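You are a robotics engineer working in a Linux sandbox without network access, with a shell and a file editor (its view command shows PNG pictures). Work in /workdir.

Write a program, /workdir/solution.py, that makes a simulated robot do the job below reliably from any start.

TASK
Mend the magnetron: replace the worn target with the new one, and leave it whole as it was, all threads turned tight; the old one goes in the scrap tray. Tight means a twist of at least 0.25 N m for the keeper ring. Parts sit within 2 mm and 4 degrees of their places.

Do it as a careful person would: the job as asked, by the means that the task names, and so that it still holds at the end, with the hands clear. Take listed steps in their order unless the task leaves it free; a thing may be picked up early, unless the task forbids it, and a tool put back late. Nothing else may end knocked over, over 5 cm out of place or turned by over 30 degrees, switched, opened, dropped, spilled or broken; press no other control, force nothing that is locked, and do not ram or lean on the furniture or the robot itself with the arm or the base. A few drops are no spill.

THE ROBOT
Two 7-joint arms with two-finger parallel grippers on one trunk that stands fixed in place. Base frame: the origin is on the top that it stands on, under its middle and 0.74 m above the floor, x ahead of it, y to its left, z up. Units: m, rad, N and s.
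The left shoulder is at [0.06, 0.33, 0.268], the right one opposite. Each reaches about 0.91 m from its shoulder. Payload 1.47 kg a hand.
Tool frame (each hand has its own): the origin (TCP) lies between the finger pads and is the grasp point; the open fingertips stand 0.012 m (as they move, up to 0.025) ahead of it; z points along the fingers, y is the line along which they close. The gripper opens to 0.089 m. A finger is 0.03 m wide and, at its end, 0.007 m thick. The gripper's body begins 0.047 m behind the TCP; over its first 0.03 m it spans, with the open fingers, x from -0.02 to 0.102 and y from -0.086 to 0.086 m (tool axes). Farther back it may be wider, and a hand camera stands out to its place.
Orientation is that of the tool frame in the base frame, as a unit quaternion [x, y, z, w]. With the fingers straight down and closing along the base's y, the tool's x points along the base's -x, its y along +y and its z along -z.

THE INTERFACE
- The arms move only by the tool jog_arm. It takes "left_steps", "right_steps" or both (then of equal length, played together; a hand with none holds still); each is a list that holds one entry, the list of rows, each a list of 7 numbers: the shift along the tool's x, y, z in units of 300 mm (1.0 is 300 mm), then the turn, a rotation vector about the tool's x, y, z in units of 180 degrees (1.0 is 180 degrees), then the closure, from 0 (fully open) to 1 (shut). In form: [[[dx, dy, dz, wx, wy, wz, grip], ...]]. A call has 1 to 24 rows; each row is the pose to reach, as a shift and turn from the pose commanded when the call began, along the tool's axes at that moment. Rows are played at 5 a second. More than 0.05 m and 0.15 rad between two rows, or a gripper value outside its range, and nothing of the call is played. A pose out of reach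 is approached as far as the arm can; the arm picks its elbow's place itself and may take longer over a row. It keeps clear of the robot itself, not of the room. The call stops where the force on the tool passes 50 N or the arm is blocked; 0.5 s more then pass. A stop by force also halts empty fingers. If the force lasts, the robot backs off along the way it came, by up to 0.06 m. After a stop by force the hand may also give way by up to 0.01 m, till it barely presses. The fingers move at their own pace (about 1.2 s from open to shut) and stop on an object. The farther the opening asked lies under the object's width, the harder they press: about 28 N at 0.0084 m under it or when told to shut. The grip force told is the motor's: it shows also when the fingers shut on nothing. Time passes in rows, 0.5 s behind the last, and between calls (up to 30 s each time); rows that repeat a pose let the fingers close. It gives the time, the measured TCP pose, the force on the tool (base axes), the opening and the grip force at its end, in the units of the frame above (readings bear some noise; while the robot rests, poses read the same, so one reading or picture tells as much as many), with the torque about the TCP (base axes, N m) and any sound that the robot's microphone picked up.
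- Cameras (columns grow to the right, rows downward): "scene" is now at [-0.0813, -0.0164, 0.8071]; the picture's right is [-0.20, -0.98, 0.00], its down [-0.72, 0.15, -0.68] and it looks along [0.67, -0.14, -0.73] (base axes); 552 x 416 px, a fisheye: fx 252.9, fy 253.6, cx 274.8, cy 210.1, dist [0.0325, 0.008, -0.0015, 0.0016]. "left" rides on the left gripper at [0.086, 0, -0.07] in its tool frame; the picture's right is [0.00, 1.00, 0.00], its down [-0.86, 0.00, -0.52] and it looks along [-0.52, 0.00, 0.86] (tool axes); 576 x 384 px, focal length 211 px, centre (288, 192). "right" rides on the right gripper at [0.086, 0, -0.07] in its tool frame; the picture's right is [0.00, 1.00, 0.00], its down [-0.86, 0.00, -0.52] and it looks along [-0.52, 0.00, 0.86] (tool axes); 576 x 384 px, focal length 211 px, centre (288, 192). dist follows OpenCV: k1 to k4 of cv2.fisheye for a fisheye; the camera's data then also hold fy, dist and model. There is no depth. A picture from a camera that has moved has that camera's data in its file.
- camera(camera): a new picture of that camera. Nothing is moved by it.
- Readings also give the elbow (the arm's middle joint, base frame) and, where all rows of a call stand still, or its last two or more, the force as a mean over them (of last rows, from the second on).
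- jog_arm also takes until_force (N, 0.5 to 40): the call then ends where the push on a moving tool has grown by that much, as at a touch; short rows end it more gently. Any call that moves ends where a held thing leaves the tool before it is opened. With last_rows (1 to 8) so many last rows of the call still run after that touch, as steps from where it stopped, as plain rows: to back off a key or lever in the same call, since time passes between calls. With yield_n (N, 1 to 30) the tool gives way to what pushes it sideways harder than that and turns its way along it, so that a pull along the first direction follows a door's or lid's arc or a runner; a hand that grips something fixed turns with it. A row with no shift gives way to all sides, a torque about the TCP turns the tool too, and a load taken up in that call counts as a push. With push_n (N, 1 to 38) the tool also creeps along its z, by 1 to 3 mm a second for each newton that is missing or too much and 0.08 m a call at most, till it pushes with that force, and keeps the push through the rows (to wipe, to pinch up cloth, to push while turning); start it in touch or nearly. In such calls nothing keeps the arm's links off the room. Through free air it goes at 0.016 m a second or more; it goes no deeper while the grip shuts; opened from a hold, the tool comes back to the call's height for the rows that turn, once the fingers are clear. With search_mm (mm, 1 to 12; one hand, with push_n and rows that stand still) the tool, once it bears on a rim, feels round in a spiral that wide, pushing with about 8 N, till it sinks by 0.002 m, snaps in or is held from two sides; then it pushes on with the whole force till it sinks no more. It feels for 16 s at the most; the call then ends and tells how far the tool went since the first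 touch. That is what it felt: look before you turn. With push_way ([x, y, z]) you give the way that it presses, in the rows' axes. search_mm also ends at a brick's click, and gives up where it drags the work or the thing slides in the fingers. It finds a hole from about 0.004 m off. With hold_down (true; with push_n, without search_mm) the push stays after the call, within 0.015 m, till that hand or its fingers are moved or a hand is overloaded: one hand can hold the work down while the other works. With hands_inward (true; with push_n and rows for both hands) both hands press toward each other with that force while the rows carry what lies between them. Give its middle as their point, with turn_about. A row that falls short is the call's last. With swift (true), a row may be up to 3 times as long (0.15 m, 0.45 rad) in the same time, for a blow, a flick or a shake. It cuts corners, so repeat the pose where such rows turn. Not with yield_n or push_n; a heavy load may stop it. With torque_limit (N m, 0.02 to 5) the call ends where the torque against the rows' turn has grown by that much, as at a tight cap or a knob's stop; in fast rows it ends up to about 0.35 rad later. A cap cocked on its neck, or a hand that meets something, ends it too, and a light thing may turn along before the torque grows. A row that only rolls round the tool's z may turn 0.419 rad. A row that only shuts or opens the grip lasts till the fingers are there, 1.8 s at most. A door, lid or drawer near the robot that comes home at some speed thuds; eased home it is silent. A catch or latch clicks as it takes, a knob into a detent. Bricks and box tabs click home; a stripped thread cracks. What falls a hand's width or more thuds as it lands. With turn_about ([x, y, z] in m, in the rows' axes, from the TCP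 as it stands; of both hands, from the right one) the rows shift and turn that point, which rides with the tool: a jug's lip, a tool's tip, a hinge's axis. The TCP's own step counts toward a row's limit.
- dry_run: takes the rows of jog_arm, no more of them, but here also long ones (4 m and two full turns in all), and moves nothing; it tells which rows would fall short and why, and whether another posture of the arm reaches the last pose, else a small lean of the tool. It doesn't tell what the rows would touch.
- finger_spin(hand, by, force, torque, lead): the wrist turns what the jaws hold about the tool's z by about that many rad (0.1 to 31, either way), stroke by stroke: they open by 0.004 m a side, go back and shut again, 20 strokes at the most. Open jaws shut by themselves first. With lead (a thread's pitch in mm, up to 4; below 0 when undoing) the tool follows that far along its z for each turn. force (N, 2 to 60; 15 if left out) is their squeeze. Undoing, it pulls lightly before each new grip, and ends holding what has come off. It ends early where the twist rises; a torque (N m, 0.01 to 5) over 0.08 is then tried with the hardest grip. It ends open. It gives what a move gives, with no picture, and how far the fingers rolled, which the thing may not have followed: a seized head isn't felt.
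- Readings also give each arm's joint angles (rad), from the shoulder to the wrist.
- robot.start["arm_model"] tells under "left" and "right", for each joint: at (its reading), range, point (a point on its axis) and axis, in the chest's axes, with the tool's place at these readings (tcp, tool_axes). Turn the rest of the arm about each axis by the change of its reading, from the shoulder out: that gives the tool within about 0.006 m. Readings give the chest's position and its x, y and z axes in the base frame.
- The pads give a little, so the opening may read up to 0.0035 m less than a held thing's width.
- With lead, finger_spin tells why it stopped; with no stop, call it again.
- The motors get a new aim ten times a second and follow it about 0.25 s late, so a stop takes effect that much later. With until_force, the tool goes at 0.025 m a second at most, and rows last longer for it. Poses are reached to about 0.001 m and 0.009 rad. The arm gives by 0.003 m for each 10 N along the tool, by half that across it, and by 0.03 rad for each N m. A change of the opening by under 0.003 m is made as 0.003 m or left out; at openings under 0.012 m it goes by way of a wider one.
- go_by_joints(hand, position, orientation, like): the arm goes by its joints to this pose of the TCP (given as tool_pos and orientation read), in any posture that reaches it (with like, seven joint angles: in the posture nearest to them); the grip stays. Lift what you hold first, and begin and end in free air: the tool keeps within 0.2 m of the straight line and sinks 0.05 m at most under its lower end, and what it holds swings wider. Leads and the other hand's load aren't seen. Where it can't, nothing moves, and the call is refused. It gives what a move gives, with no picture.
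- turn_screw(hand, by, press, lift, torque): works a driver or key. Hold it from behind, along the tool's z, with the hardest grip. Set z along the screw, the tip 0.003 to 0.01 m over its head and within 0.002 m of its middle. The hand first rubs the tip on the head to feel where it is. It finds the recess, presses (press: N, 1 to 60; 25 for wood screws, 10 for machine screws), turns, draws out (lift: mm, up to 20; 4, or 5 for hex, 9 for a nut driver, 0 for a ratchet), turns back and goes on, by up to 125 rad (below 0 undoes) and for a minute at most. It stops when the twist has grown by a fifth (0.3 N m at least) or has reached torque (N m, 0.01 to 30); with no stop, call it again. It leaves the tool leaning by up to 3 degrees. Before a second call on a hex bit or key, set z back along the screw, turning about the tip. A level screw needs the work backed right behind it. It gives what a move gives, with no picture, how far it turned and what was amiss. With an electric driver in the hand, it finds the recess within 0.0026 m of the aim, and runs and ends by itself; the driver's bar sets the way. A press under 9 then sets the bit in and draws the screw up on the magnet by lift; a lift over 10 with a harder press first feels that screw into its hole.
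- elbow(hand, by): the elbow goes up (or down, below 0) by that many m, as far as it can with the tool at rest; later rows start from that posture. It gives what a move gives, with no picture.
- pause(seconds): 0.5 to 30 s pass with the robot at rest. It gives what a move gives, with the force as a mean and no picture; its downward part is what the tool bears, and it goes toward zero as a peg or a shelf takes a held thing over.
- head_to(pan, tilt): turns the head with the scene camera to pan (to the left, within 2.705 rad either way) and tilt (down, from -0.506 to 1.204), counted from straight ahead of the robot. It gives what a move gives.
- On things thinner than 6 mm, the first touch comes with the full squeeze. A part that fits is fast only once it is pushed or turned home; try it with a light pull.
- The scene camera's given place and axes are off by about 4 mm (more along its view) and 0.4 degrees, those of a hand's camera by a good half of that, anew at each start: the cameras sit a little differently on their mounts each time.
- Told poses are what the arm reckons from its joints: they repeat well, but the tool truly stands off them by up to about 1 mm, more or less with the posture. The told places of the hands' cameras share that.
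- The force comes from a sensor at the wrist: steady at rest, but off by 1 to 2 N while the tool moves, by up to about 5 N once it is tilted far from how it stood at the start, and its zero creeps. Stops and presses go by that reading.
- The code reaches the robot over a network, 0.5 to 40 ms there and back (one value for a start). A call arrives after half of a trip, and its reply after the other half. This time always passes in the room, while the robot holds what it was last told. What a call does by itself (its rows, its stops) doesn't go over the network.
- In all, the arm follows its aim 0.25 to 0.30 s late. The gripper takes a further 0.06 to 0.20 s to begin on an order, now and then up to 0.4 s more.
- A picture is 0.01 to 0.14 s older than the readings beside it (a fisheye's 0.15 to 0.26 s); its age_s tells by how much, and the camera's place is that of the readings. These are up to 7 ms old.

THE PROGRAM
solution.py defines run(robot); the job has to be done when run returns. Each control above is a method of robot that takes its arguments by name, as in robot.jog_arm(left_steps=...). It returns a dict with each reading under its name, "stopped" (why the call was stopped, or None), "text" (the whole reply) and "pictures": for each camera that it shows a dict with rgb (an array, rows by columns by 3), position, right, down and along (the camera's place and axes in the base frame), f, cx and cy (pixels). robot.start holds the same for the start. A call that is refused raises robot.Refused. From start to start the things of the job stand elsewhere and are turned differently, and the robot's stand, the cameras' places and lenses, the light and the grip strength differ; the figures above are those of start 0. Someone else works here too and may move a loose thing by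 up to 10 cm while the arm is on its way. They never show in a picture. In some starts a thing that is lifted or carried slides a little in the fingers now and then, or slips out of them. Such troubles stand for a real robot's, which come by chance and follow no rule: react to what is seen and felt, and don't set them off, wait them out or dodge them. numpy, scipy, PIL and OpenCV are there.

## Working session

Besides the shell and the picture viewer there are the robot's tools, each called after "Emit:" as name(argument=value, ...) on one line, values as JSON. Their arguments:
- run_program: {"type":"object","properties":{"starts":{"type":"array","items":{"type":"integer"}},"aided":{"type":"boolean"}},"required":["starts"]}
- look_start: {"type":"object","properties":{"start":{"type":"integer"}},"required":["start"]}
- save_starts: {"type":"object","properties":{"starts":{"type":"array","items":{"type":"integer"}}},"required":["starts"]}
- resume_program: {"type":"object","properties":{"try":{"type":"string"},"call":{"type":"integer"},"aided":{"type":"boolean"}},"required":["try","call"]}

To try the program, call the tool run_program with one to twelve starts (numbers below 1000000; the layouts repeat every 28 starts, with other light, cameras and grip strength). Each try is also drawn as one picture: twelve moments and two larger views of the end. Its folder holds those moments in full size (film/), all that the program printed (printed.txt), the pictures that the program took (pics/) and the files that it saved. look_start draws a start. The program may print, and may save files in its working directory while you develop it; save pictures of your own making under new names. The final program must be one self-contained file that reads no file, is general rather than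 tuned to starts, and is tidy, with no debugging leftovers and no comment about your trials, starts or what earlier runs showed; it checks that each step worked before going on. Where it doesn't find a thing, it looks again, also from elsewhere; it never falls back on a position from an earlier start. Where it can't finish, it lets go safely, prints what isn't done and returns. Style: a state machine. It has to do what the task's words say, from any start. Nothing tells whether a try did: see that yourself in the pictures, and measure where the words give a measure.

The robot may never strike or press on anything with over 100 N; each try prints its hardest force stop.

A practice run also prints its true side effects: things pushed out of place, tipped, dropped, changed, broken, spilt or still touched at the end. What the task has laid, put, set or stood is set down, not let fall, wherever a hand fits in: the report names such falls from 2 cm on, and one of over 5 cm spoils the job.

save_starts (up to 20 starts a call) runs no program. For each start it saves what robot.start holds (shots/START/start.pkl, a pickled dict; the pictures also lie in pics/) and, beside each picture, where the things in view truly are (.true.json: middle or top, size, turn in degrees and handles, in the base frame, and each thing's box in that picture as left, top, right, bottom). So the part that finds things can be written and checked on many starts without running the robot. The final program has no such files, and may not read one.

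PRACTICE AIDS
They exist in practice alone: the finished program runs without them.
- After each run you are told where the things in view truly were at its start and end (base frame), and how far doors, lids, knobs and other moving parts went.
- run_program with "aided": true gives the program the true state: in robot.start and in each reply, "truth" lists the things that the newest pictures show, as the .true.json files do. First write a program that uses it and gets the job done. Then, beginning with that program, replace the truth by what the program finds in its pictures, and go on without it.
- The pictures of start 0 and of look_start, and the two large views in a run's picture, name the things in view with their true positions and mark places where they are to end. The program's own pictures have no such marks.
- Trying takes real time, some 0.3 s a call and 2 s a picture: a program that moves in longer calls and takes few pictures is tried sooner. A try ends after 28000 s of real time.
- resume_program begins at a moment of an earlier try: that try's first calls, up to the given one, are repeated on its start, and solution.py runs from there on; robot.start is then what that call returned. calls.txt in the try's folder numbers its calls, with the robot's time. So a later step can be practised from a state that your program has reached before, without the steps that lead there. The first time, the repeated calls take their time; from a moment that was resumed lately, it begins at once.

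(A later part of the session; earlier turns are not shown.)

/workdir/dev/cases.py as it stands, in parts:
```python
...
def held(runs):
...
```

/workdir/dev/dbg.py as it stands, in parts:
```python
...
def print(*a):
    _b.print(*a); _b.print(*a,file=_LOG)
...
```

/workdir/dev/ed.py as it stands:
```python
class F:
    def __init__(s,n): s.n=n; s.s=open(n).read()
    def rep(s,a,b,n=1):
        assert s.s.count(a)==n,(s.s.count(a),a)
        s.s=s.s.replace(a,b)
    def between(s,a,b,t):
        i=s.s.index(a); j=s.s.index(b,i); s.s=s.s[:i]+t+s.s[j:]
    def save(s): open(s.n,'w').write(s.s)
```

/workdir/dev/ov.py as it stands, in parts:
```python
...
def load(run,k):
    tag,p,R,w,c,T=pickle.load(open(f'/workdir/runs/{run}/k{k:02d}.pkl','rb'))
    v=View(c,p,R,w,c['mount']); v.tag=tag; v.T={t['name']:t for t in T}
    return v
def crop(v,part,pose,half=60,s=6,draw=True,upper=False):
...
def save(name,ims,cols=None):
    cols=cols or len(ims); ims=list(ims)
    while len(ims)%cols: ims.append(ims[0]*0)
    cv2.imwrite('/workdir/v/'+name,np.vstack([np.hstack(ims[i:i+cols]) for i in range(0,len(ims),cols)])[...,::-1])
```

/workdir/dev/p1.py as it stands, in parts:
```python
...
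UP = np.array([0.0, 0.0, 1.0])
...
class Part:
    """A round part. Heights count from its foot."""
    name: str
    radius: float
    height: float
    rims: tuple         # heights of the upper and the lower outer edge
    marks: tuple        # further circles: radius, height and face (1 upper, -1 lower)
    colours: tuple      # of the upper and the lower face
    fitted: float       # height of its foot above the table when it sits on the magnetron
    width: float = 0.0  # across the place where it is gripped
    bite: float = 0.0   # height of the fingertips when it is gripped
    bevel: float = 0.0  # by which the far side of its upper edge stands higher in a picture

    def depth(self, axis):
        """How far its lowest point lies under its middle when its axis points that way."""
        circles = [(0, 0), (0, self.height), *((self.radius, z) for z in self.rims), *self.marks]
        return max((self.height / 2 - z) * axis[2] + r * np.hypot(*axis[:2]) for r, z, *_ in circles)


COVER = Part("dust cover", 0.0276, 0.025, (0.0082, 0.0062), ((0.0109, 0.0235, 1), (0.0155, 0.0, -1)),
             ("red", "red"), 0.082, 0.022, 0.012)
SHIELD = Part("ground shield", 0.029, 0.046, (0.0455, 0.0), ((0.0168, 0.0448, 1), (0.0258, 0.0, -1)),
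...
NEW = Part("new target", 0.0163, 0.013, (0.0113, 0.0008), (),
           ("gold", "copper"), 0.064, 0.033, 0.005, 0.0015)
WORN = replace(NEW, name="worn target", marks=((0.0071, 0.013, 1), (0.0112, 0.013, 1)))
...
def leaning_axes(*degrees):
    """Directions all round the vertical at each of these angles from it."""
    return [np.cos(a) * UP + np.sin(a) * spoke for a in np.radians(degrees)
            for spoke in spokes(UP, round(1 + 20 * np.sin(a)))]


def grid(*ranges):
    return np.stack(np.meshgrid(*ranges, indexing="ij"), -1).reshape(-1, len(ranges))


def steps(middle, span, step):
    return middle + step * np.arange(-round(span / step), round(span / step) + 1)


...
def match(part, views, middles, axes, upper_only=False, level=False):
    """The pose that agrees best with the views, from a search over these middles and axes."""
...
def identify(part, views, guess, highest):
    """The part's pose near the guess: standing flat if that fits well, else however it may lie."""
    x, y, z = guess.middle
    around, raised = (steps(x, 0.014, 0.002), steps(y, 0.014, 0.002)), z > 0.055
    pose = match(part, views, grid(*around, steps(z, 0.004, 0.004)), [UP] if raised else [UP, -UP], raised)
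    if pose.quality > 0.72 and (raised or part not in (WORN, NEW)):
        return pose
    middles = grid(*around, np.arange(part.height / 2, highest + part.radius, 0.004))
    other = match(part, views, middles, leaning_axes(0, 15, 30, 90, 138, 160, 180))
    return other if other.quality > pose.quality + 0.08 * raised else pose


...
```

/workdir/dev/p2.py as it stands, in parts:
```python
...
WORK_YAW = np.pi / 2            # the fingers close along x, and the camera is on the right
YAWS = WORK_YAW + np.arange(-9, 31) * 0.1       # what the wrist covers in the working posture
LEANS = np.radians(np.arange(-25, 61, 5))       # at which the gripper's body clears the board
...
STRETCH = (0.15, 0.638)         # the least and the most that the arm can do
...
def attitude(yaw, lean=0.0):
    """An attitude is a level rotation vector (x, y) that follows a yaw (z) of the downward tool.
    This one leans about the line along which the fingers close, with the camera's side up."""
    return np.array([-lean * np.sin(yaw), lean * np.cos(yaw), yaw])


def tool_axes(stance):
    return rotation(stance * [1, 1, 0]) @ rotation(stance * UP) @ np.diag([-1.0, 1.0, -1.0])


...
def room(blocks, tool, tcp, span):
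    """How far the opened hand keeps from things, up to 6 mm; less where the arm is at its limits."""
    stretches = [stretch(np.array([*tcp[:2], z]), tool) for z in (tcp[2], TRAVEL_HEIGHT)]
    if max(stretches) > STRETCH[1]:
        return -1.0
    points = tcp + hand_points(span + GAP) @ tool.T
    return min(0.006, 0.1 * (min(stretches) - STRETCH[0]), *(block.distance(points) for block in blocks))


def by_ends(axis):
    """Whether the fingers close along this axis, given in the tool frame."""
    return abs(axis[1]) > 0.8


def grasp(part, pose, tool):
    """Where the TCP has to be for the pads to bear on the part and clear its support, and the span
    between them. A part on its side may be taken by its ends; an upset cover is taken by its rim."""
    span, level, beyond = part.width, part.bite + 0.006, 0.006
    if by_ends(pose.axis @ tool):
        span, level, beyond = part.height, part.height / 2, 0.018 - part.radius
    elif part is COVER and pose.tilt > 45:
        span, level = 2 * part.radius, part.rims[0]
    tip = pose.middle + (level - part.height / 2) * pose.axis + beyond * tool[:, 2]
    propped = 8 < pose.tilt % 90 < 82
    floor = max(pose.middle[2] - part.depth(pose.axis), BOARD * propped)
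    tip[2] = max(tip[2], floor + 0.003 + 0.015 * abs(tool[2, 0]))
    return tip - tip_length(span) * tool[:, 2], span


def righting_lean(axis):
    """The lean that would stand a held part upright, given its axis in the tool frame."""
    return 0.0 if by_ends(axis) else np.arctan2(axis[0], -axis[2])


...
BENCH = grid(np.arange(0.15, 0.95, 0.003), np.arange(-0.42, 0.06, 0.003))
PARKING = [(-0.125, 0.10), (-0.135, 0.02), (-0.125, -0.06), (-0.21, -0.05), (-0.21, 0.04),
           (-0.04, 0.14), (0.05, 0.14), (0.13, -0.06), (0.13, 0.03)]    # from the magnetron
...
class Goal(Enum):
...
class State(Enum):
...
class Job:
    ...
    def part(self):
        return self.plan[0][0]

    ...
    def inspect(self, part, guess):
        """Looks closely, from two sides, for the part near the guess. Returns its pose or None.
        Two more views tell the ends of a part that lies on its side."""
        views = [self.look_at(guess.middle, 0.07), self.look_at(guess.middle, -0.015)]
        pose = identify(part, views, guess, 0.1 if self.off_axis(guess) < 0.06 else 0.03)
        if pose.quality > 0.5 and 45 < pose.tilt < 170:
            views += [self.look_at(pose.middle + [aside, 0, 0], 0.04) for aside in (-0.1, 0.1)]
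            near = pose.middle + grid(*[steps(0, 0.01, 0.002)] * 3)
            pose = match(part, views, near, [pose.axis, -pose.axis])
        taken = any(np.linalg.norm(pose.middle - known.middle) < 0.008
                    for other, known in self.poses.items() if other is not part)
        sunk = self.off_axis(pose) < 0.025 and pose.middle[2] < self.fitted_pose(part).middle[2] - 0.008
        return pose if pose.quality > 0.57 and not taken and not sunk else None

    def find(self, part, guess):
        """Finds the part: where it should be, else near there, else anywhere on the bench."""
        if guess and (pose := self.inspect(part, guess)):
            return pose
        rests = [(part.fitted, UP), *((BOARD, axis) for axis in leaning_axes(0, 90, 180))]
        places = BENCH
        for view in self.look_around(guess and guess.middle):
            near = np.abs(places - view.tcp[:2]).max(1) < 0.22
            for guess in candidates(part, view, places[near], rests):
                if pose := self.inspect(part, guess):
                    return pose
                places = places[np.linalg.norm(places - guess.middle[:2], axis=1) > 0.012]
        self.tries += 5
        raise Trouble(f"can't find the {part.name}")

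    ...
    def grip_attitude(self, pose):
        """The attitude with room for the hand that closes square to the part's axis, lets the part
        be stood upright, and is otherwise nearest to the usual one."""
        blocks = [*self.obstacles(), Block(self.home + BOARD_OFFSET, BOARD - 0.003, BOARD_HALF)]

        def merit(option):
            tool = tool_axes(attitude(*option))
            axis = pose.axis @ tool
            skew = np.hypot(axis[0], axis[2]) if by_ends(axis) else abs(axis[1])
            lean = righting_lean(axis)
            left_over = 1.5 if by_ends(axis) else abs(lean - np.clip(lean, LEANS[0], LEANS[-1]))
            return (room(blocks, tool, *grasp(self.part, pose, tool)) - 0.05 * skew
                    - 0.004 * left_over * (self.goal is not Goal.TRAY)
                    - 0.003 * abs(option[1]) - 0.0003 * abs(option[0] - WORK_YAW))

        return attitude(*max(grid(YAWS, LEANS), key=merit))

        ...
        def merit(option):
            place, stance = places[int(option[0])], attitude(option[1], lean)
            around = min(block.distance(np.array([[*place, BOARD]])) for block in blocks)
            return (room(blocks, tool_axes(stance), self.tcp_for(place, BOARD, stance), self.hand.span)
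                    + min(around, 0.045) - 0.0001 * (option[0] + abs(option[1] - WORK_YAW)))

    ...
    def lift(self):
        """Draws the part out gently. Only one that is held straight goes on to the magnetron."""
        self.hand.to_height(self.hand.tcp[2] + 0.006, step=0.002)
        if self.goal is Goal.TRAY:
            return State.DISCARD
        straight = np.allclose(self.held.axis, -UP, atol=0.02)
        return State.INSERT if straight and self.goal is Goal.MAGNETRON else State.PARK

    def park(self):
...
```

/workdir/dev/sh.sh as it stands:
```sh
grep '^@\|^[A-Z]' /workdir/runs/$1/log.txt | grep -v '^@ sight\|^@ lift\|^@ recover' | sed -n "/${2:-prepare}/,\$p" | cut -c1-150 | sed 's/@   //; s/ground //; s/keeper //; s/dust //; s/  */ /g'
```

```bash
cd /workdir && for s in 11 6; do bash dev/sh.sh 032_start$s 'locate new' | sed -n '/locate cover/,$p' | grep -v '^@ grip\|^@ park' | awk '!/q 0.[0-2]/' | head -42; echo; done
```

```text
@ locate cover t=642 tries 0
k68 match[2] cover [ 0.3853 -0.0895 0.0209] tilt 0 q 0.83 | err [ 0.3 0.5 -0.1] tilt 0 0.1s
PARK: the cover has left the fingers
@ locate cover t=663 tries 2
k70 match[2] cover [ 0.4564 -0.0474 0.0206] tilt 1 q 0.82 | err [-0.6 0.6 -0.4] tilt 0 0.2s
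release foot 0.0101 held [ 0.4 -0. 18.5] F [-0.8 -0.4 -0.7] Mz 0.1 att [-0.48 -1.22 2.77]
@ locate cover t=699 tries 3
LOCATE: can't find the cover
@ locate cover t=734 tries 9
LOCATE: can't find the cover
@ finish cover t=766 tries 15
Not done: the cover is still to be put on the board.
Not done: the new target is still to be put on the magnetron.
Not done: the ring is still to be put on the magnetron.
Not done: the shield is still to be put on the magnetron.
Not done: the cover is still to be put on the magnetron.

@ locate cover t=662 tries 0
k61 match[2] cover [ 0.3857 -0.0907 0.0194] tilt 1 q 0.77 | err [-0.3 -0.7 -1.6] tilt 0 0.1s
release foot 0.0084 held [ 0.3 0. 14.1] F [-0.2 -0.2 0.5] Mz 0.21 att [-0.09 -1.3 3.07]
@ locate cover t=699 tries 1
k68 match[2] cover [ 0.4231 -0.048 0.0229] tilt 162 q 0.31 | err [-3.9 -0. -1.1] tilt 138 0.2s
k68 match[62] cover [ 0.4275 -0.049 0.0216] tilt 138 q 0.58 | err [ 0.5 -1. -2.4] tilt 138 4.6s
k70 match[2] cover [ 0.4278 -0.0492 0.0222] tilt 141 q 0.62 | err [ 0.8 -1.2 -1.8] tilt 138 0.3s
PARK: the cover has left the fingers
@ locate cover t=755 tries 3
k75 match[62] cover [ 0.4239 -0.1419 0.0225] tilt 139 q 0.63 | err [ 0.9 -0.9 -1.5] tilt 138 3.5s
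k77 match[2] cover [ 0.4237 -0.142 0.0224] tilt 140 q 0.58 | err [ 0.7 -1. -1.6] tilt 138 0.3s
GRIP: the fingers met something above the cover
@ locate cover t=794 tries 5
k79 match[2] cover [ 0.4251 -0.1371 0.0129] tilt 160 q 0.30 | err [ 0.1 2.9 -11.1] tilt 138 0.1s
k79 match[62] cover [ 0.4254 -0.1408 0.0216] tilt 139 q 0.60 | err [ 0.4 -0.8 -2.4] tilt 138 3.5s
k81 match[2] cover [ 0.4256 -0.1411 0.0224] tilt 139 q 0.55 | err [ 0.6 -1.1 -1.6] tilt 138 0.3s
k85 match[62] cover [ 0.4261 -0.1408 0.0221] tilt 139 q 0.64 | err [ 1.1 -0.8 -1.9] tilt 138 3.3s
k87 match[2] cover [ 0.4256 -0.1407 0.0219] tilt 139 q 0.55 | err [ 0.6 -0.7 -2.1] tilt 138 0.3s
LOCATE: can't find the cover
@ locate cover t=849 tries 11
k94 match[62] cover [ 0.4259 -0.1409 0.0223] tilt 139 q 0.64 | err [ 0.9 -0.9 -1.7] tilt 138 3.4s
k96 match[2] cover [ 0.4256 -0.1409 0.0223] tilt 139 q 0.59 | err [ 0.6 -0.9 -1.7] tilt 138 0.3s
GRIP: the fingers met something above the cover
@ locate cover t=872 tries 13
k98 match[62] cover [ 0.426 -0.1405 0.0224] tilt 139 q 0.61 | err [ 1. -0.5 -1.6] tilt 138 3.6s
k100 match[2] cover [ 0.426 -0.1411 0.0233] tilt 140 q 0.51 | err [ 1. -1.1 -0.7] tilt 138 0.3s
k104 match[62] cover [ 0.426 -0.1408 0.0215] tilt 139 q 0.64 | err [ 1. -0.8 -2.5] tilt 138 3.1s
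k106 match[2] cover [ 0.4257 -0.141 0.0221] tilt 139 q 0.57 | err [ 0.7 -1. -1.9] tilt 138 0.3s
GRIP: the fingers met something above the cover
@ finish cover t=914 tries 15
Not done: the cover is still to be put on the board.
Not done: the new target is still to be put on the magnetron.
Not done: the ring is still to be put on the magnetron.
Not done: the shield is still to be put on the magnetron.
Not done: the cover is still to be put on the magnetron.
```

```bash
cd /workdir && for s in 2 13; do bash dev/sh.sh 032_start$s 'locate new' | sed -n '/locate cover/,$p' | grep -v '^@ grip\|^@ park\|^@ locate' | awk '!/q 0.[0-3]/' | sed 's/\[ 0\.[0-9 .-]*\] tilt/tilt/; s/F \[.*Mz [-0-9.]*//' | head -75; echo; done
```

```text
k59 match[2] cover tilt 1 q 0.81 | err [-0.3 -0.1 0.2] tilt 0 0.2s
release foot 0.0086 held [ 0.2 -0. 14.8]  att [-0.1 -1.31 3.07]
k64 match[62] cover tilt 139 q 0.70 | err [ 0.5 0.2 -1.7] tilt 138 5.1s
k66 match[2] cover tilt 139 q 0.66 | err [ 0.4 0.3 -1.4] tilt 138 0.3s
release foot 0.0077 held [ 1.8 0. 19. ]  att [-0.26 0.46 3.67]
k68 match[2] cover tilt 177 q 0.84 | err [-0.3 0.9 -1.7] tilt 180 0.1s
k70 match[2] new target tilt 177 q 0.99 | err [-0.9 0.1 -1. ] tilt 180 0.1s
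k70 match[62] new target tilt 177 q 1.00 | err [-1. 0.1 -1.1] tilt 180 1.8s
release foot 0.0076 held [ 4. 0. 26.2]  att [-0.86 -0.6 2.17]
k72 match[1] target seat tilt 6 q 0.80 0.1s
k74 match[62] new target tilt 90 q 0.81 | err [-0.6 0.1 -0.6] tilt 90 1.2s
k76 match[2] new target tilt 90 q 0.80 | err [-0.6 0.2 -1.6] tilt 90 0.2s
release foot 0.0119 held [-4.1 0. 21.1]  att [-0.86 -0.6 2.17]
k78 match[1] target seat tilt 5 q 0.55 0.1s
k78 match[62] target seat tilt 1 q 0.72 10.3s
k80 match[2] new target tilt 1 q 0.96 | err [-0.8 0.7 -1.7] tilt 0 0.1s
k80 match[62] new target tilt 2 q 0.97 | err [-0.8 0.6 -1.6] tilt 0 1.2s
release foot 0.0076 held [-0.9 -0. 23.9]  att [-0.17 0.05 1.28]
k82 match[1] target seat tilt 4 q 0.85 0.1s
k84 match[2] new target tilt 2 q 0.96 | err [-1. 0.6 -1.8] tilt 0 0.1s
k84 match[62] new target tilt 2 q 0.96 | err [-1. 0.6 -1.8] tilt 0 1.3s
release foot 0.0079 held [-0.9 0. 23.2]  att [-0.17 0.05 1.27]
k86 match[1] target seat tilt 5 q 0.77 0.1s
k88 match[2] new target tilt 2 q 0.97 | err [-1.2 0.2 -1.8] tilt 0 0.1s
k88 match[62] new target tilt 2 q 0.97 | err [-1.2 0.2 -1.8] tilt 0 1.3s
release foot 0.0081 held [-0.7 -0. 23. ]  att [-0.17 0.05 1.27]
k90 match[1] target seat tilt 5 q 0.81 0.1s
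k92 match[2] new target tilt 2 q 0.96 | err [-0.2 0.2 -1.3] tilt 0 0.1s
k92 match[62] new target tilt 2 q 0.97 | err [-0.2 0.2 -1.3] tilt 0 1.3s
release foot 0.0082 held [-0.6 0. 23.1]  att [-0.17 0.05 1.28]
k94 match[1] target seat tilt 5 q 0.78 0.1s
k96 match[2] new target tilt 2 q 0.96 | err [-0.8 0. -1.6] tilt 0 0.1s
k96 match[62] new target tilt 2 q 0.97 | err [-0.8 0.1 -1.7] tilt 0 1.2s
release foot 0.0101 held [-0.9 -0. 23.9]  att [-0.16 0.05 1.27]
k98 match[1] target seat tilt 5 q 0.77 0.1s
k100 match[2] new target tilt 2 q 0.99 | err [-0.6 0.5 -1.8] tilt 0 0.1s
k100 match[62] new target tilt 2 q 0.99 | err [-0.6 0.5 -1.8] tilt 0 1.0s
release foot 0.0082 held [-0.7 -0. 23.1]  att [-0.16 0.05 1.27]
k102 match[1] target seat tilt 5 q 0.74 0.1s
k104 match[2] new target tilt 2 q 0.96 | err [-0.1 0.3 -1.3] tilt 0 0.1s
k104 match[62] new target tilt 2 q 0.97 | err [-0.1 0.3 -1.3] tilt 0 1.3s
release foot 0.0082 held [-1. 0. 23.]  att [-0.17 0.05 1.27]
k106 match[1] target seat tilt 5 q 0.78 0.1s
k108 match[2] new target tilt 2 q 0.97 | err [-0.2 0.3 -2. ] tilt 0 0.1s
k108 match[62] new target tilt 2 q 0.97 | err [-0.1 0.2 -2. ] tilt 0 1.3s
release foot 0.0078 held [-1. 0. 23.9]  att [-0.17 0.05 1.27]
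k110 match[1] target seat tilt 5 q 0.80 0.1s
k112 match[2] new target tilt 3 q 0.96 | err [-0.7 0.9 -1.7] tilt 0 0.1s
k112 match[62] new target tilt 2 q 0.97 | err [-0.7 0.9 -1.7] tilt 0 1.2s
release foot 0.0081 held [-0.8 -0. 23.1]  att [-0.17 0.05 1.27]
k114 match[1] target seat tilt 4 q 0.83 0.1s
k116 match[2] new target tilt 2 q 0.95 | err [-1. 0.1 -1.5] tilt 0 0.1s
k116 match[62] new target tilt 2 q 0.97 | err [-0.9 0.1 -1.5] tilt 0 1.2s
release foot 0.0077 held [-0.4 -0. 24.2]  att [-0.16 -0.05 1.87]
k118 match[1] target seat tilt 4 q 0.78 0.1s
k120 match[2] new target tilt 2 q 0.91 | err [-0.9 0.4 -1.8] tilt 0 0.1s
k120 match[62] new target tilt 2 q 0.93 | err [-0.9 0.4 -1.8] tilt 0 1.3s
@ insert new target t=1120 tries 13
k121 match[13] new target tilt 1 q 0.96 | err [-0.3 0.6 -0.7] tilt 0 0.1s
release foot 0.0641 held [ 0.5 -0. 22.4]  att [ 0. -0. 1.58]
k123 match[1] new target tilt 2 q 0.64 | err [-0.1 0.4 -0.7] tilt 0 0.1s
k123 match[62] new target tilt 2 q 0.69 | err [-0.1 0.5 -0.6] tilt 0 3.7s
k125 match[2] ring tilt 179 q 0.87 | err [-1. 0.5 -1.2] tilt 180 0.1s
release foot 0.0074 held [ 2.1 0. 21.1]  att [-0.87 -0.59 2.17]
k127 match[1] new target tilt 2 q 0.66 | err [ 0.1 0.5 -0.6] tilt 0 0.1s
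k127 match[62] new target tilt 2 q 0.69 | err [ 0.1 0.5 -0.6] tilt 0 3.6s
k129 match[62] ring tilt 90 q 0.76 | err [-0.7 0.4 -0.6] tilt 90 4.1s
k131 match[2] ring tilt 90 q 0.79 | err [-0.7 0.4 -0.9] tilt 90 0.3s
release foot 0.0128 held [ 0.6 0. 16.2]  att [-0.86 -0.58 2.17]
k133 match[1] new target tilt 2 q 0.64 | err [-0. 0.4 -0.6] tilt 0 0.1s
k133 match[62] new target tilt 2 q 0.68 | err [-0. 0.4 -0.6] tilt 0 3.7s
k135 match[2] ring tilt 1 q 0.96 | err [-0.5 -0.1 -0.5] tilt 0 0.1s
release foot 0.0082 held [-0.6 -0. 19. ]  att [-0.18 -0. 1.57]
k137 match[1] new target tilt 3 q 0.61 | err [-0.1 0.2 -0.3] tilt 0 0.1s
k137 match[62] new target tilt 3 q 0.67 | err [-0.1 0.3 -0.3] tilt 0 3.7s

k93 match[2] cover tilt 1 q 0.86 | err [-1.1 -0. -0.5] tilt 0 0.2s
release foot 0.0093 held [ 0.3 0. 14.7]  att [-0.1 -1.3 3.07]
k98 match[2] cover tilt 153 q 0.54 | err [-1.9 -0.7 -2.1] tilt 138 0.2s
k98 match[62] cover tilt 140 q 0.77 | err [-0.6 -0.5 -1.3] tilt 138 5.3s
k100 match[2] cover tilt 140 q 0.73 | err [-0.6 -0.7 -1.5] tilt 138 0.3s
PARK: the cover has left the fingers
k102 match[2] cover tilt 178 q 0.79 | err [-1. -0.5 -2.2] tilt 180 0.1s
k104 match[2] new target tilt 178 q 0.99 | err [-1.7 -0.3 -0.2] tilt 180 0.1s
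k104 match[62] new target tilt 177 q 0.99 | err [-1.7 -0.3 -0.2] tilt 180 2.0s
release foot 0.0095 held [ 3.6 -0. 26. ]  att [-0.86 -0.59 2.17]
k106 match[1] target seat tilt 5 q 0.78 0.1s
k108 match[62] new target tilt 91 q 0.71 | err [-2. 0.5 -2.3] tilt 90 1.0s
k110 match[2] new target tilt 91 q 0.75 | err [-2.2 0.4 -2.1] tilt 90 0.2s
release foot 0.0130 held [-4.2 -0. 19.9]  att [-0.87 -0.59 2.17]
k112 match[1] target seat tilt 3 q 0.79 0.1s
k114 match[2] new target tilt 2 q 0.92 | err [-1.6 -0.1 -0.9] tilt 0 0.1s
k114 match[62] new target tilt 2 q 0.93 | err [-1.7 -0.1 -0.9] tilt 0 1.3s
release foot 0.0079 held [-0.7 0. 23.9]  att [-0.17 0.05 1.27]
k116 match[1] target seat tilt 4 q 0.80 0.1s
k118 match[2] new target tilt 1 q 0.94 | err [-1.8 0. -1.2] tilt 0 0.1s
k118 match[62] new target tilt 1 q 0.94 | err [-1.8 0. -1.2] tilt 0 1.1s
release foot 0.0080 held [-0.9 -0. 23.7]  att [-0.16 0.05 1.27]
k120 match[1] target seat tilt 4 q 0.81 0.1s
k122 match[2] new target tilt 1 q 0.98 | err [-1.5 -0.4 -1.5] tilt 0 0.1s
k122 match[62] new target tilt 1 q 0.98 | err [-1.5 -0.3 -1.5] tilt 0 1.3s
release foot 0.0080 held [-1.2 0. 24.1]  att [-0.17 0.05 1.27]
k124 match[1] target seat tilt 4 q 0.79 0.1s
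k126 match[2] new target tilt 2 q 0.92 | err [-1.8 -0.2 -0.9] tilt 0 0.1s
k126 match[62] new target tilt 3 q 0.92 | err [-1.9 -0.2 -0.9] tilt 0 1.2s
release foot 0.0080 held [-0.9 0. 23.9]  att [-0.17 0.05 1.27]
k128 match[1] target seat tilt 4 q 0.77 0.1s
k130 match[2] new target tilt 2 q 0.95 | err [-1.9 -0.4 -1.4] tilt 0 0.1s
k130 match[62] new target tilt 2 q 0.95 | err [-2. -0.4 -1.4] tilt 0 1.2s
release foot 0.0082 held [-1.4 0. 23.9]  att [-0.17 0.05 1.27]
k132 match[1] target seat tilt 4 q 0.74 0.1s
k134 match[2] new target tilt 2 q 0.94 | err [-1.8 0.2 -0.7] tilt 0 0.1s
k134 match[62] new target tilt 2 q 0.94 | err [-1.8 0.2 -0.7] tilt 0 1.2s
release foot 0.0080 held [-1.1 0. 23.7]  att [-0.16 0.05 1.27]
k136 match[1] target seat tilt 4 q 0.79 0.1s
k138 match[2] new target tilt 2 q 0.93 | err [-1.5 -0.4 -1.3] tilt 0 0.1s
k138 match[62] new target tilt 2 q 0.94 | err [-1.5 -0.4 -1.3] tilt 0 1.0s
release foot 0.0079 held [-1. 0. 22.8]  att [-0.17 0.05 1.27]
k140 match[1] target seat tilt 4 q 0.78 0.1s
k142 match[2] new target tilt 2 q 0.95 | err [-1.6 0. -1.1] tilt 0 0.1s
k142 match[62] new target tilt 2 q 0.96 | err [-1.6 0. -1.1] tilt 0 1.3s
release foot 0.0097 held [-0.7 0. 23.4]  att [-0.16 0.05 1.27]
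k144 match[1] target seat tilt 4 q 0.77 0.1s
k146 match[2] new target tilt 2 q 0.97 | err [-1.3 0. -1.1] tilt 0 0.1s
k146 match[62] new target tilt 2 q 0.97 | err [-1.3 0. -1.1] tilt 0 1.2s
release foot 0.0082 held [-1.2 -0. 23.4]  att [-0.17 0.05 1.27]
k148 match[1] target seat tilt 4 q 0.77 0.1s
k150 match[2] new target tilt 2 q 0.95 | err [-1.2 -0.2 -1.3] tilt 0 0.1s
k150 match[62] new target tilt 2 q 0.96 | err [-1.2 -0.2 -1.3] tilt 0 1.2s
release foot 0.0076 held [-0.8 0. 23.6]  att [-0.16 -0.05 1.87]
k152 match[1] target seat tilt 4 q 0.80 0.1s
k154 match[2] new target tilt 1 q 0.93 | err [-0.4 -0.3 -1. ] tilt 0 0.1s
k154 match[62] new target tilt 1 q 0.92 | err [-0.4 -0.3 -1. ] tilt 0 1.3s
@ insert new target t=1304 tries 13
k155 match[13] new target tilt 1 q 0.90 | err [-0.5 -0. -0.7] tilt 0 0.2s
release foot 0.0644 held [ 1.5 -0. 23.2]  att [-0. -0. 1.57]
k157 match[1] new target tilt 2 q 0.71 | err [-0.2 -0.7 -0.3] tilt 0 0.1s
k157 match[62] new target tilt 2 q 0.75 | err [-0.2 -0.7 -0.5] tilt 0 3.5s
k159 match[2] ring tilt 180 q 0.83 | err [-0.9 0.4 -0.5] tilt 180 0.1s
release foot 0.0088 held [ 1.9 -0. 21.3]  att [-0.87 -0.59 2.17]
k161 match[1] new target tilt 2 q 0.72 | err [-0.8 -0.8 -1.6] tilt 0 0.1s
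k161 match[62] new target tilt 2 q 0.77 | err [-0.8 -0.8 -1.6] tilt 0 3.3s
k163 match[62] ring tilt 91 q 0.79 | err [-1.2 -0.6 -0.9] tilt 90 3.9s
k165 match[2] ring tilt 91 q 0.81 | err [-1.2 -0.6 -1.1] tilt 90 0.4s
release foot 0.0134 held [ 0.8 -0. 16.6]  att [-0.86 -0.6 2.18]
k167 match[1] new target tilt 1 q 0.81 | err [-0.6 -0.5 -1.7] tilt 0 0.1s
k169 match[2] ring tilt 2 q 0.93 | err [-1.5 -0.2 -0.2] tilt 0 0.1s
release foot 0.0077 held [-0.4 0. 18.7]  att [-0.17 -0. 1.58]
k171 match[1] new target tilt 2 q 0.77 | err [-0.6 -0.9 -1.3] tilt 0 0.1s
k173 match[2] ring tilt 2 q 0.92 | err [-1. 0.2 -0. ] tilt 0 0.1s
@ insert ring t=1472 tries 4
```

```bash
cd /workdir && bash dev/sh.sh 032_start13 'locate worn' | head -24 | grep -v '^@ grip'; grep -B7 'GRIP: the fingers met' runs/032_start6/log.txt | head -8 | cut -c1-140; cd dev; cat > t32.py <<'E'
from ov import *
ims=[]
for run,k in [('032_start6',77),('032_start2',66),('032_start13',100)]:
    vs=[load(run,j) for j in range(k-3,k+1)]; T=vs[1].T['dust cover']; c=np.array(T['centre'])
    p=match(COVER,vs,c+grid(*[steps(0,0.004,0.002)]*3),leaning_axes(138)); print(p,T['yaw'],c)
    ims+=[crop(v,COVER,p,48,4) for v in vs]
save('a.png',ims,4)
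E
python3 t32.py
```

```text
@ locate worn target t=359 tries 0
k40 match[1] worn target [ 0.5074 -0.1909 0.0706] tilt 0 q 0.91 | err [-0.6 0.1 -0.4] tilt 0 0.1s
@ discard worn target t=375 tries 1
DISCARD: the worn target has left the fingers
@ locate worn target t=382 tries 2
k43 match[2] worn target [ 0.5844 -0.1546 0.0175] tilt 36 q 0.01 | err [28.4 11.4 -9.5] tilt 0 0.1s
k43 match[62] worn target [ 0.6139 -0.1473 0.0301] tilt 16 q 0.19 | err [57.9 18.7 3.1] tilt 0 1.0s
k46 match[2] worn target [ 0.5132 -0.1814 0.0233] tilt 170 q 0.31 | err [-42.8 -15.4 -3.7] tilt 0 0.1s
k46 match[62] worn target [ 0.508 -0.1867 0.0565] tilt 152 q 0.59 | err [-48. -20.7 29.5] tilt 0 7.7s
k48 match[2] worn target [ 0.5077 -0.187 0.0571] tilt 153 q 0.52 | err [-48.3 -21. 30.1] tilt 0 0.3s
k50 match[1] worn target [ 0.4064 -0.258 0.0686] tilt 24 q 0.03 | err [-149.6 -92. 41.6] tilt 0 0.1s
k50 match[62] worn target [ 0.4063 -0.2582 0.0302] tilt 38 q 0.07 | err [-149.7 -92.2 3.2] tilt 0 0.7s
k52 match[2] worn target [ 0.5559 -0.1656 0.027 ] tilt 1 q 0.98 | err [-0.1 0.4 0. ] tilt 0 0.1s
k52 match[62] worn target [ 0.5559 -0.1656 0.027 ] tilt 1 q 0.98 | err [-0.1 0.4 0. ] tilt 0 2.7s
@ discard worn target t=436 tries 3
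DISCARD: the worn target has left the fingers
@ locate worn target t=446 tries 4
k55 match[2] worn target [ 0.577 -0.1581 0.013 ] tilt 63 q 0.00 | err [ 10. -34.1 -9. ] tilt 32 0.1s
k55 match[62] worn target [ 0.5713 -0.1386 0.0455] tilt 34 q 0.21 | err [ 4.3 -14.6 23.5] tilt 32 0.8s
k58 match[1] worn target [ 0.4083 -0.2612 0.0706] tilt 14 q 0.03 | err [-158.7 -137.2 48.6] tilt 32 0.1s
k58 match[62] worn target [ 0.4038 -0.257 0.0159] tilt 24 q 0.04 | err [-163.2 -133. -6.1] tilt 32 0.7s
k60 match[2] worn target [ 0.3765 -0.2474 0.0199] tilt 10 q 0.26 | err [-190.5 -123.4 -2.1] tilt 32 0.1s
  [788.5] jog2 c=0.23  p=[0.4217, -0.1388, 0.0744] w=0.0684 F=[0.2, -0.1, 0.1] M=[0.05, 0.04, 0.03] q7=1.429 
  [789.5] jog2 c=0.23  p=[0.4233, -0.1398, 0.0757] w=0.0684 F=[0.0, -0.1, -0.2] M=[0.05, 0.02, 0.02] q7=1.412 
  [790.4] jog2 c=0.23  p=[0.4216, -0.1391, 0.0745] w=0.0684 F=[0.1, -0.3, 0.1] M=[0.08, 0.03, 0.02] q7=1.415 
  [791.4] jog2 c=0.23  p=[0.4232, -0.1399, 0.0746] w=0.0684 F=[0.0, -0.1, -0.1] M=[0.04, 0.02, 0.02] q7=1.405 
  [792.4] jog2 c=0.23  p=[0.4222, -0.1392, 0.0747] w=0.0684 F=[0.1, -0.1, 0.0] M=[0.04, 0.02, 0.03] q7=1.41 
  [793.5] jog9 c=0.23 {'until_force': 4} p=[0.4216, -0.1393, 0.0724] w=0.0688 F=[-0.2, 0.1, 0.9] M=[0.0, 0.05, 0.02] q7=1.417 stopped in row
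  [794.3] jog1 c=0.23  p=[0.4217, -0.1401, 0.0743] w=0.0684 F=[0.3, 0.8, -0.3] M=[-0.08, 0.06, 0.02] q7=1.445 
GRIP: the fingers met something above the dust cover
Pose(middle=array([ 0.4237, -0.142 ,  0.0224]), axis=array([ 0.3147, -0.5642, -0.7633]), quality=np.float64(0.578125)) -87.0 [ 0.423 -0.141  0.024]
Pose(middle=array([ 0.4242, -0.0468,  0.0227]), axis=array([ 0.6749,  0.0315, -0.7372]), quality=np.float64(0.7109375)) 84.0 [ 0.424 -0.047  0.024]
Pose(middle=array([ 0.4234, -0.0537,  0.0225]), axis=array([ 0.5395,  0.3383, -0.771 ]), quality=np.float64(0.732421875)) 89.0 [ 0.424 -0.053  0.024]
```

View /workdir/v/a.png

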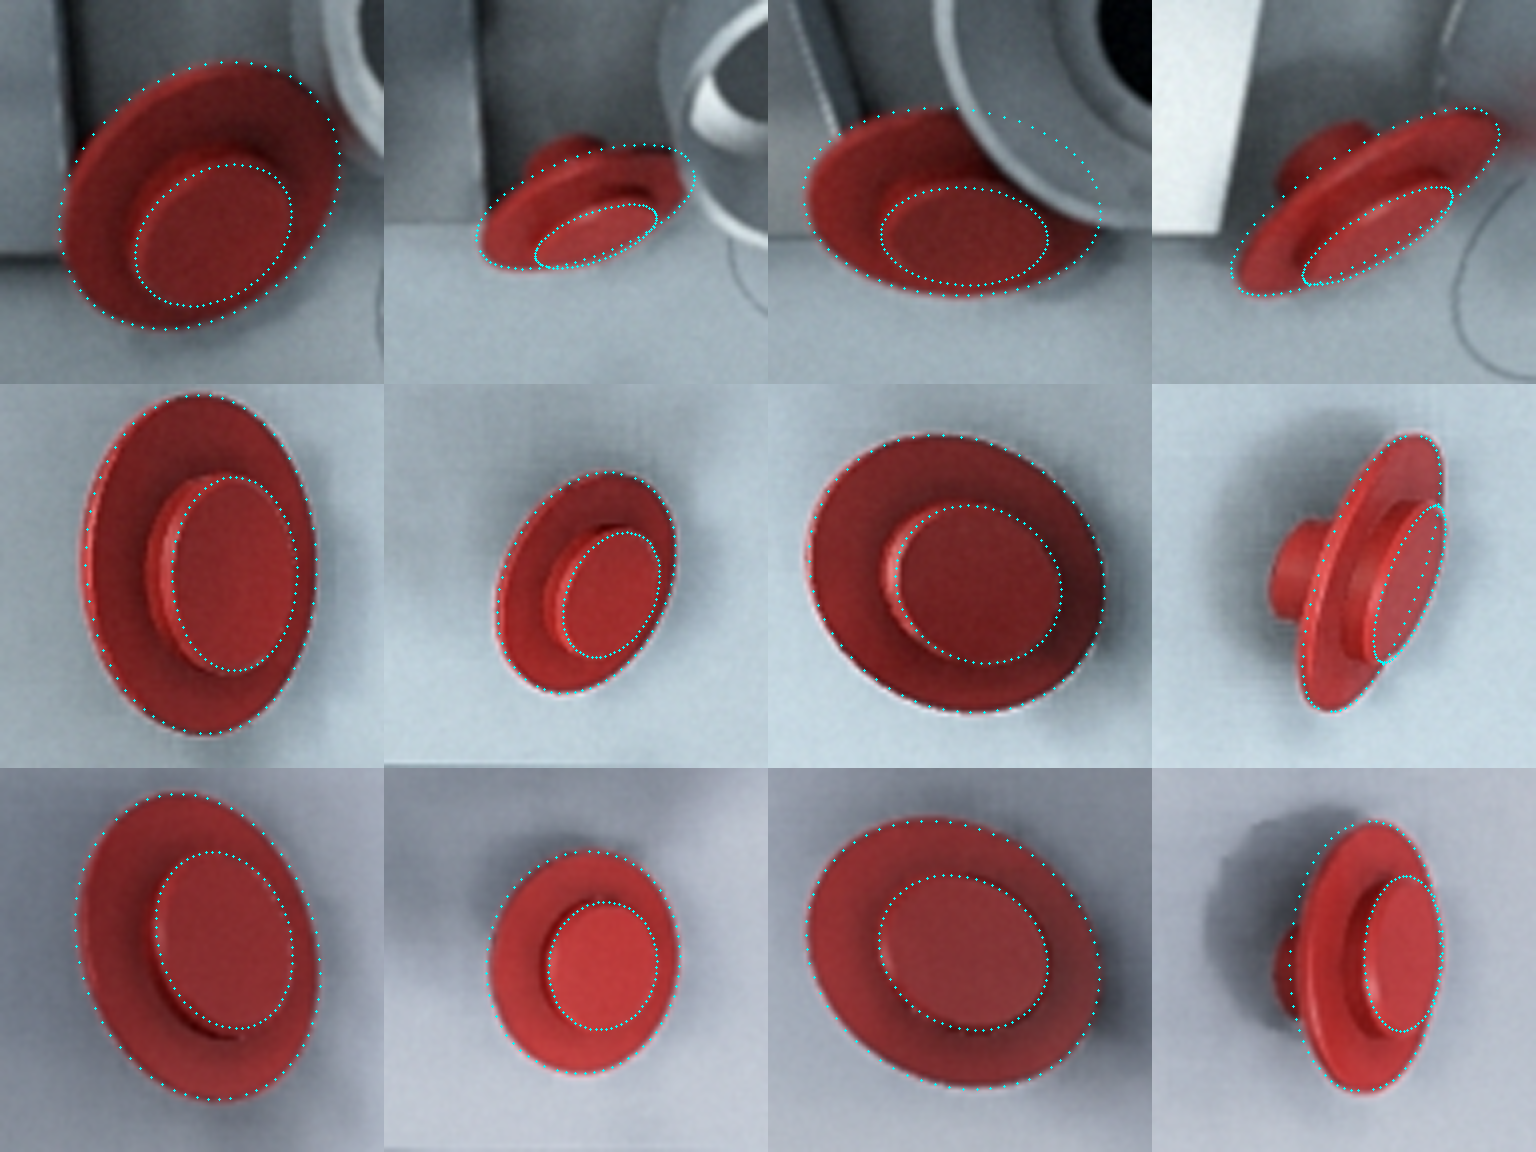

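```bash
cd /workdir/dev && python3 - <<'E'
from ed import F
f=F('p1.py')
f.rep('''    bevel: float = 0.0  # by which the far side of its upper edge stands higher in a picture
''','''    bevel: float = 0.0  # by which the far side of its upper edge stands higher in a picture
    side: float = 90.0  # its tilt in degrees when it lies on its side
''')
f.rep('0.082, 0.022, 0.012)','0.082, 0.022, 0.012, side=138)')
f.rep('0.064, 0.033, 0.005, 0.0015)','0.064, 0.033, 0.005, bevel=0.0015)')
f.rep('leaning_axes(0, 15, 30, 90, 138, 160, 180)','leaning_axes(0, 15, 30, 60, part.side, 120, 155, 180)')
f.save()
f=F('p2.py')
f.rep('leaning_axes(0, 90, 180)','leaning_axes(0, part.side, 180)')
f.rep('pose.quality > 0.57','pose.quality > 0.55')
f.rep('0.1 * (min(stretches) - STRETCH[0])','0.2 * (min(stretches) - STRETCH[0])')
f.between('PARKING = ','LIES_ON','''PARKING = [(-0.20, 0.02), (-0.11, 0.11), (-0.125, -0.055), (0.0, 0.15), (-0.20, 0.13),
           (-0.21, -0.065), (0.13, -0.06), (0.13, 0.04), (0.09, 0.14)]      # from the magnetron
''')
f.between('        def merit(option):\n            tool = tool_axes(attitude(*option))','        return attitude(*max(grid(YAWS, LEANS)','''        def merit(option):
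            tool = tool_axes(attitude(*option))
            axis = pose.axis @ tool
            skew = np.hypot(axis[0], axis[2]) if by_ends(axis) else abs(axis[1])
            lean = righting_lean(axis)
            left_over = 1.5 if by_ends(axis) else abs(lean - np.clip(lean, LEANS[0], LEANS[-1]))
            return (room(blocks, tool, *grasp(self.part, pose, tool)) - 0.05 * skew
                    - 0.004 * left_over * (self.goal is not Goal.TRAY) + 0.002 * straight(axis)
                    - 0.003 * abs(option[1]) - 0.0003 * abs(option[0] - WORK_YAW))

''')
f.rep('''def grasp(part''','''def straight(axis):
    """Whether the fingers point along this axis from its top, given in the tool frame."""
    return np.allclose(axis, -UP, atol=0.02)


def grasp(part''')
f.rep('''        straight = np.allclose(self.held.axis, -UP, atol=0.02)
        return State.INSERT if straight and self.goal is Goal.MAGNETRON else State.PARK
''','''        return State.INSERT if self.goal is Goal.MAGNETRON and straight(self.held.axis) else State.PARK
''')
f.save()
E
cd .. && cat dev/p1.py dev/p2.py dev/dbg.py > solution.py
```

```text
(no output)
```

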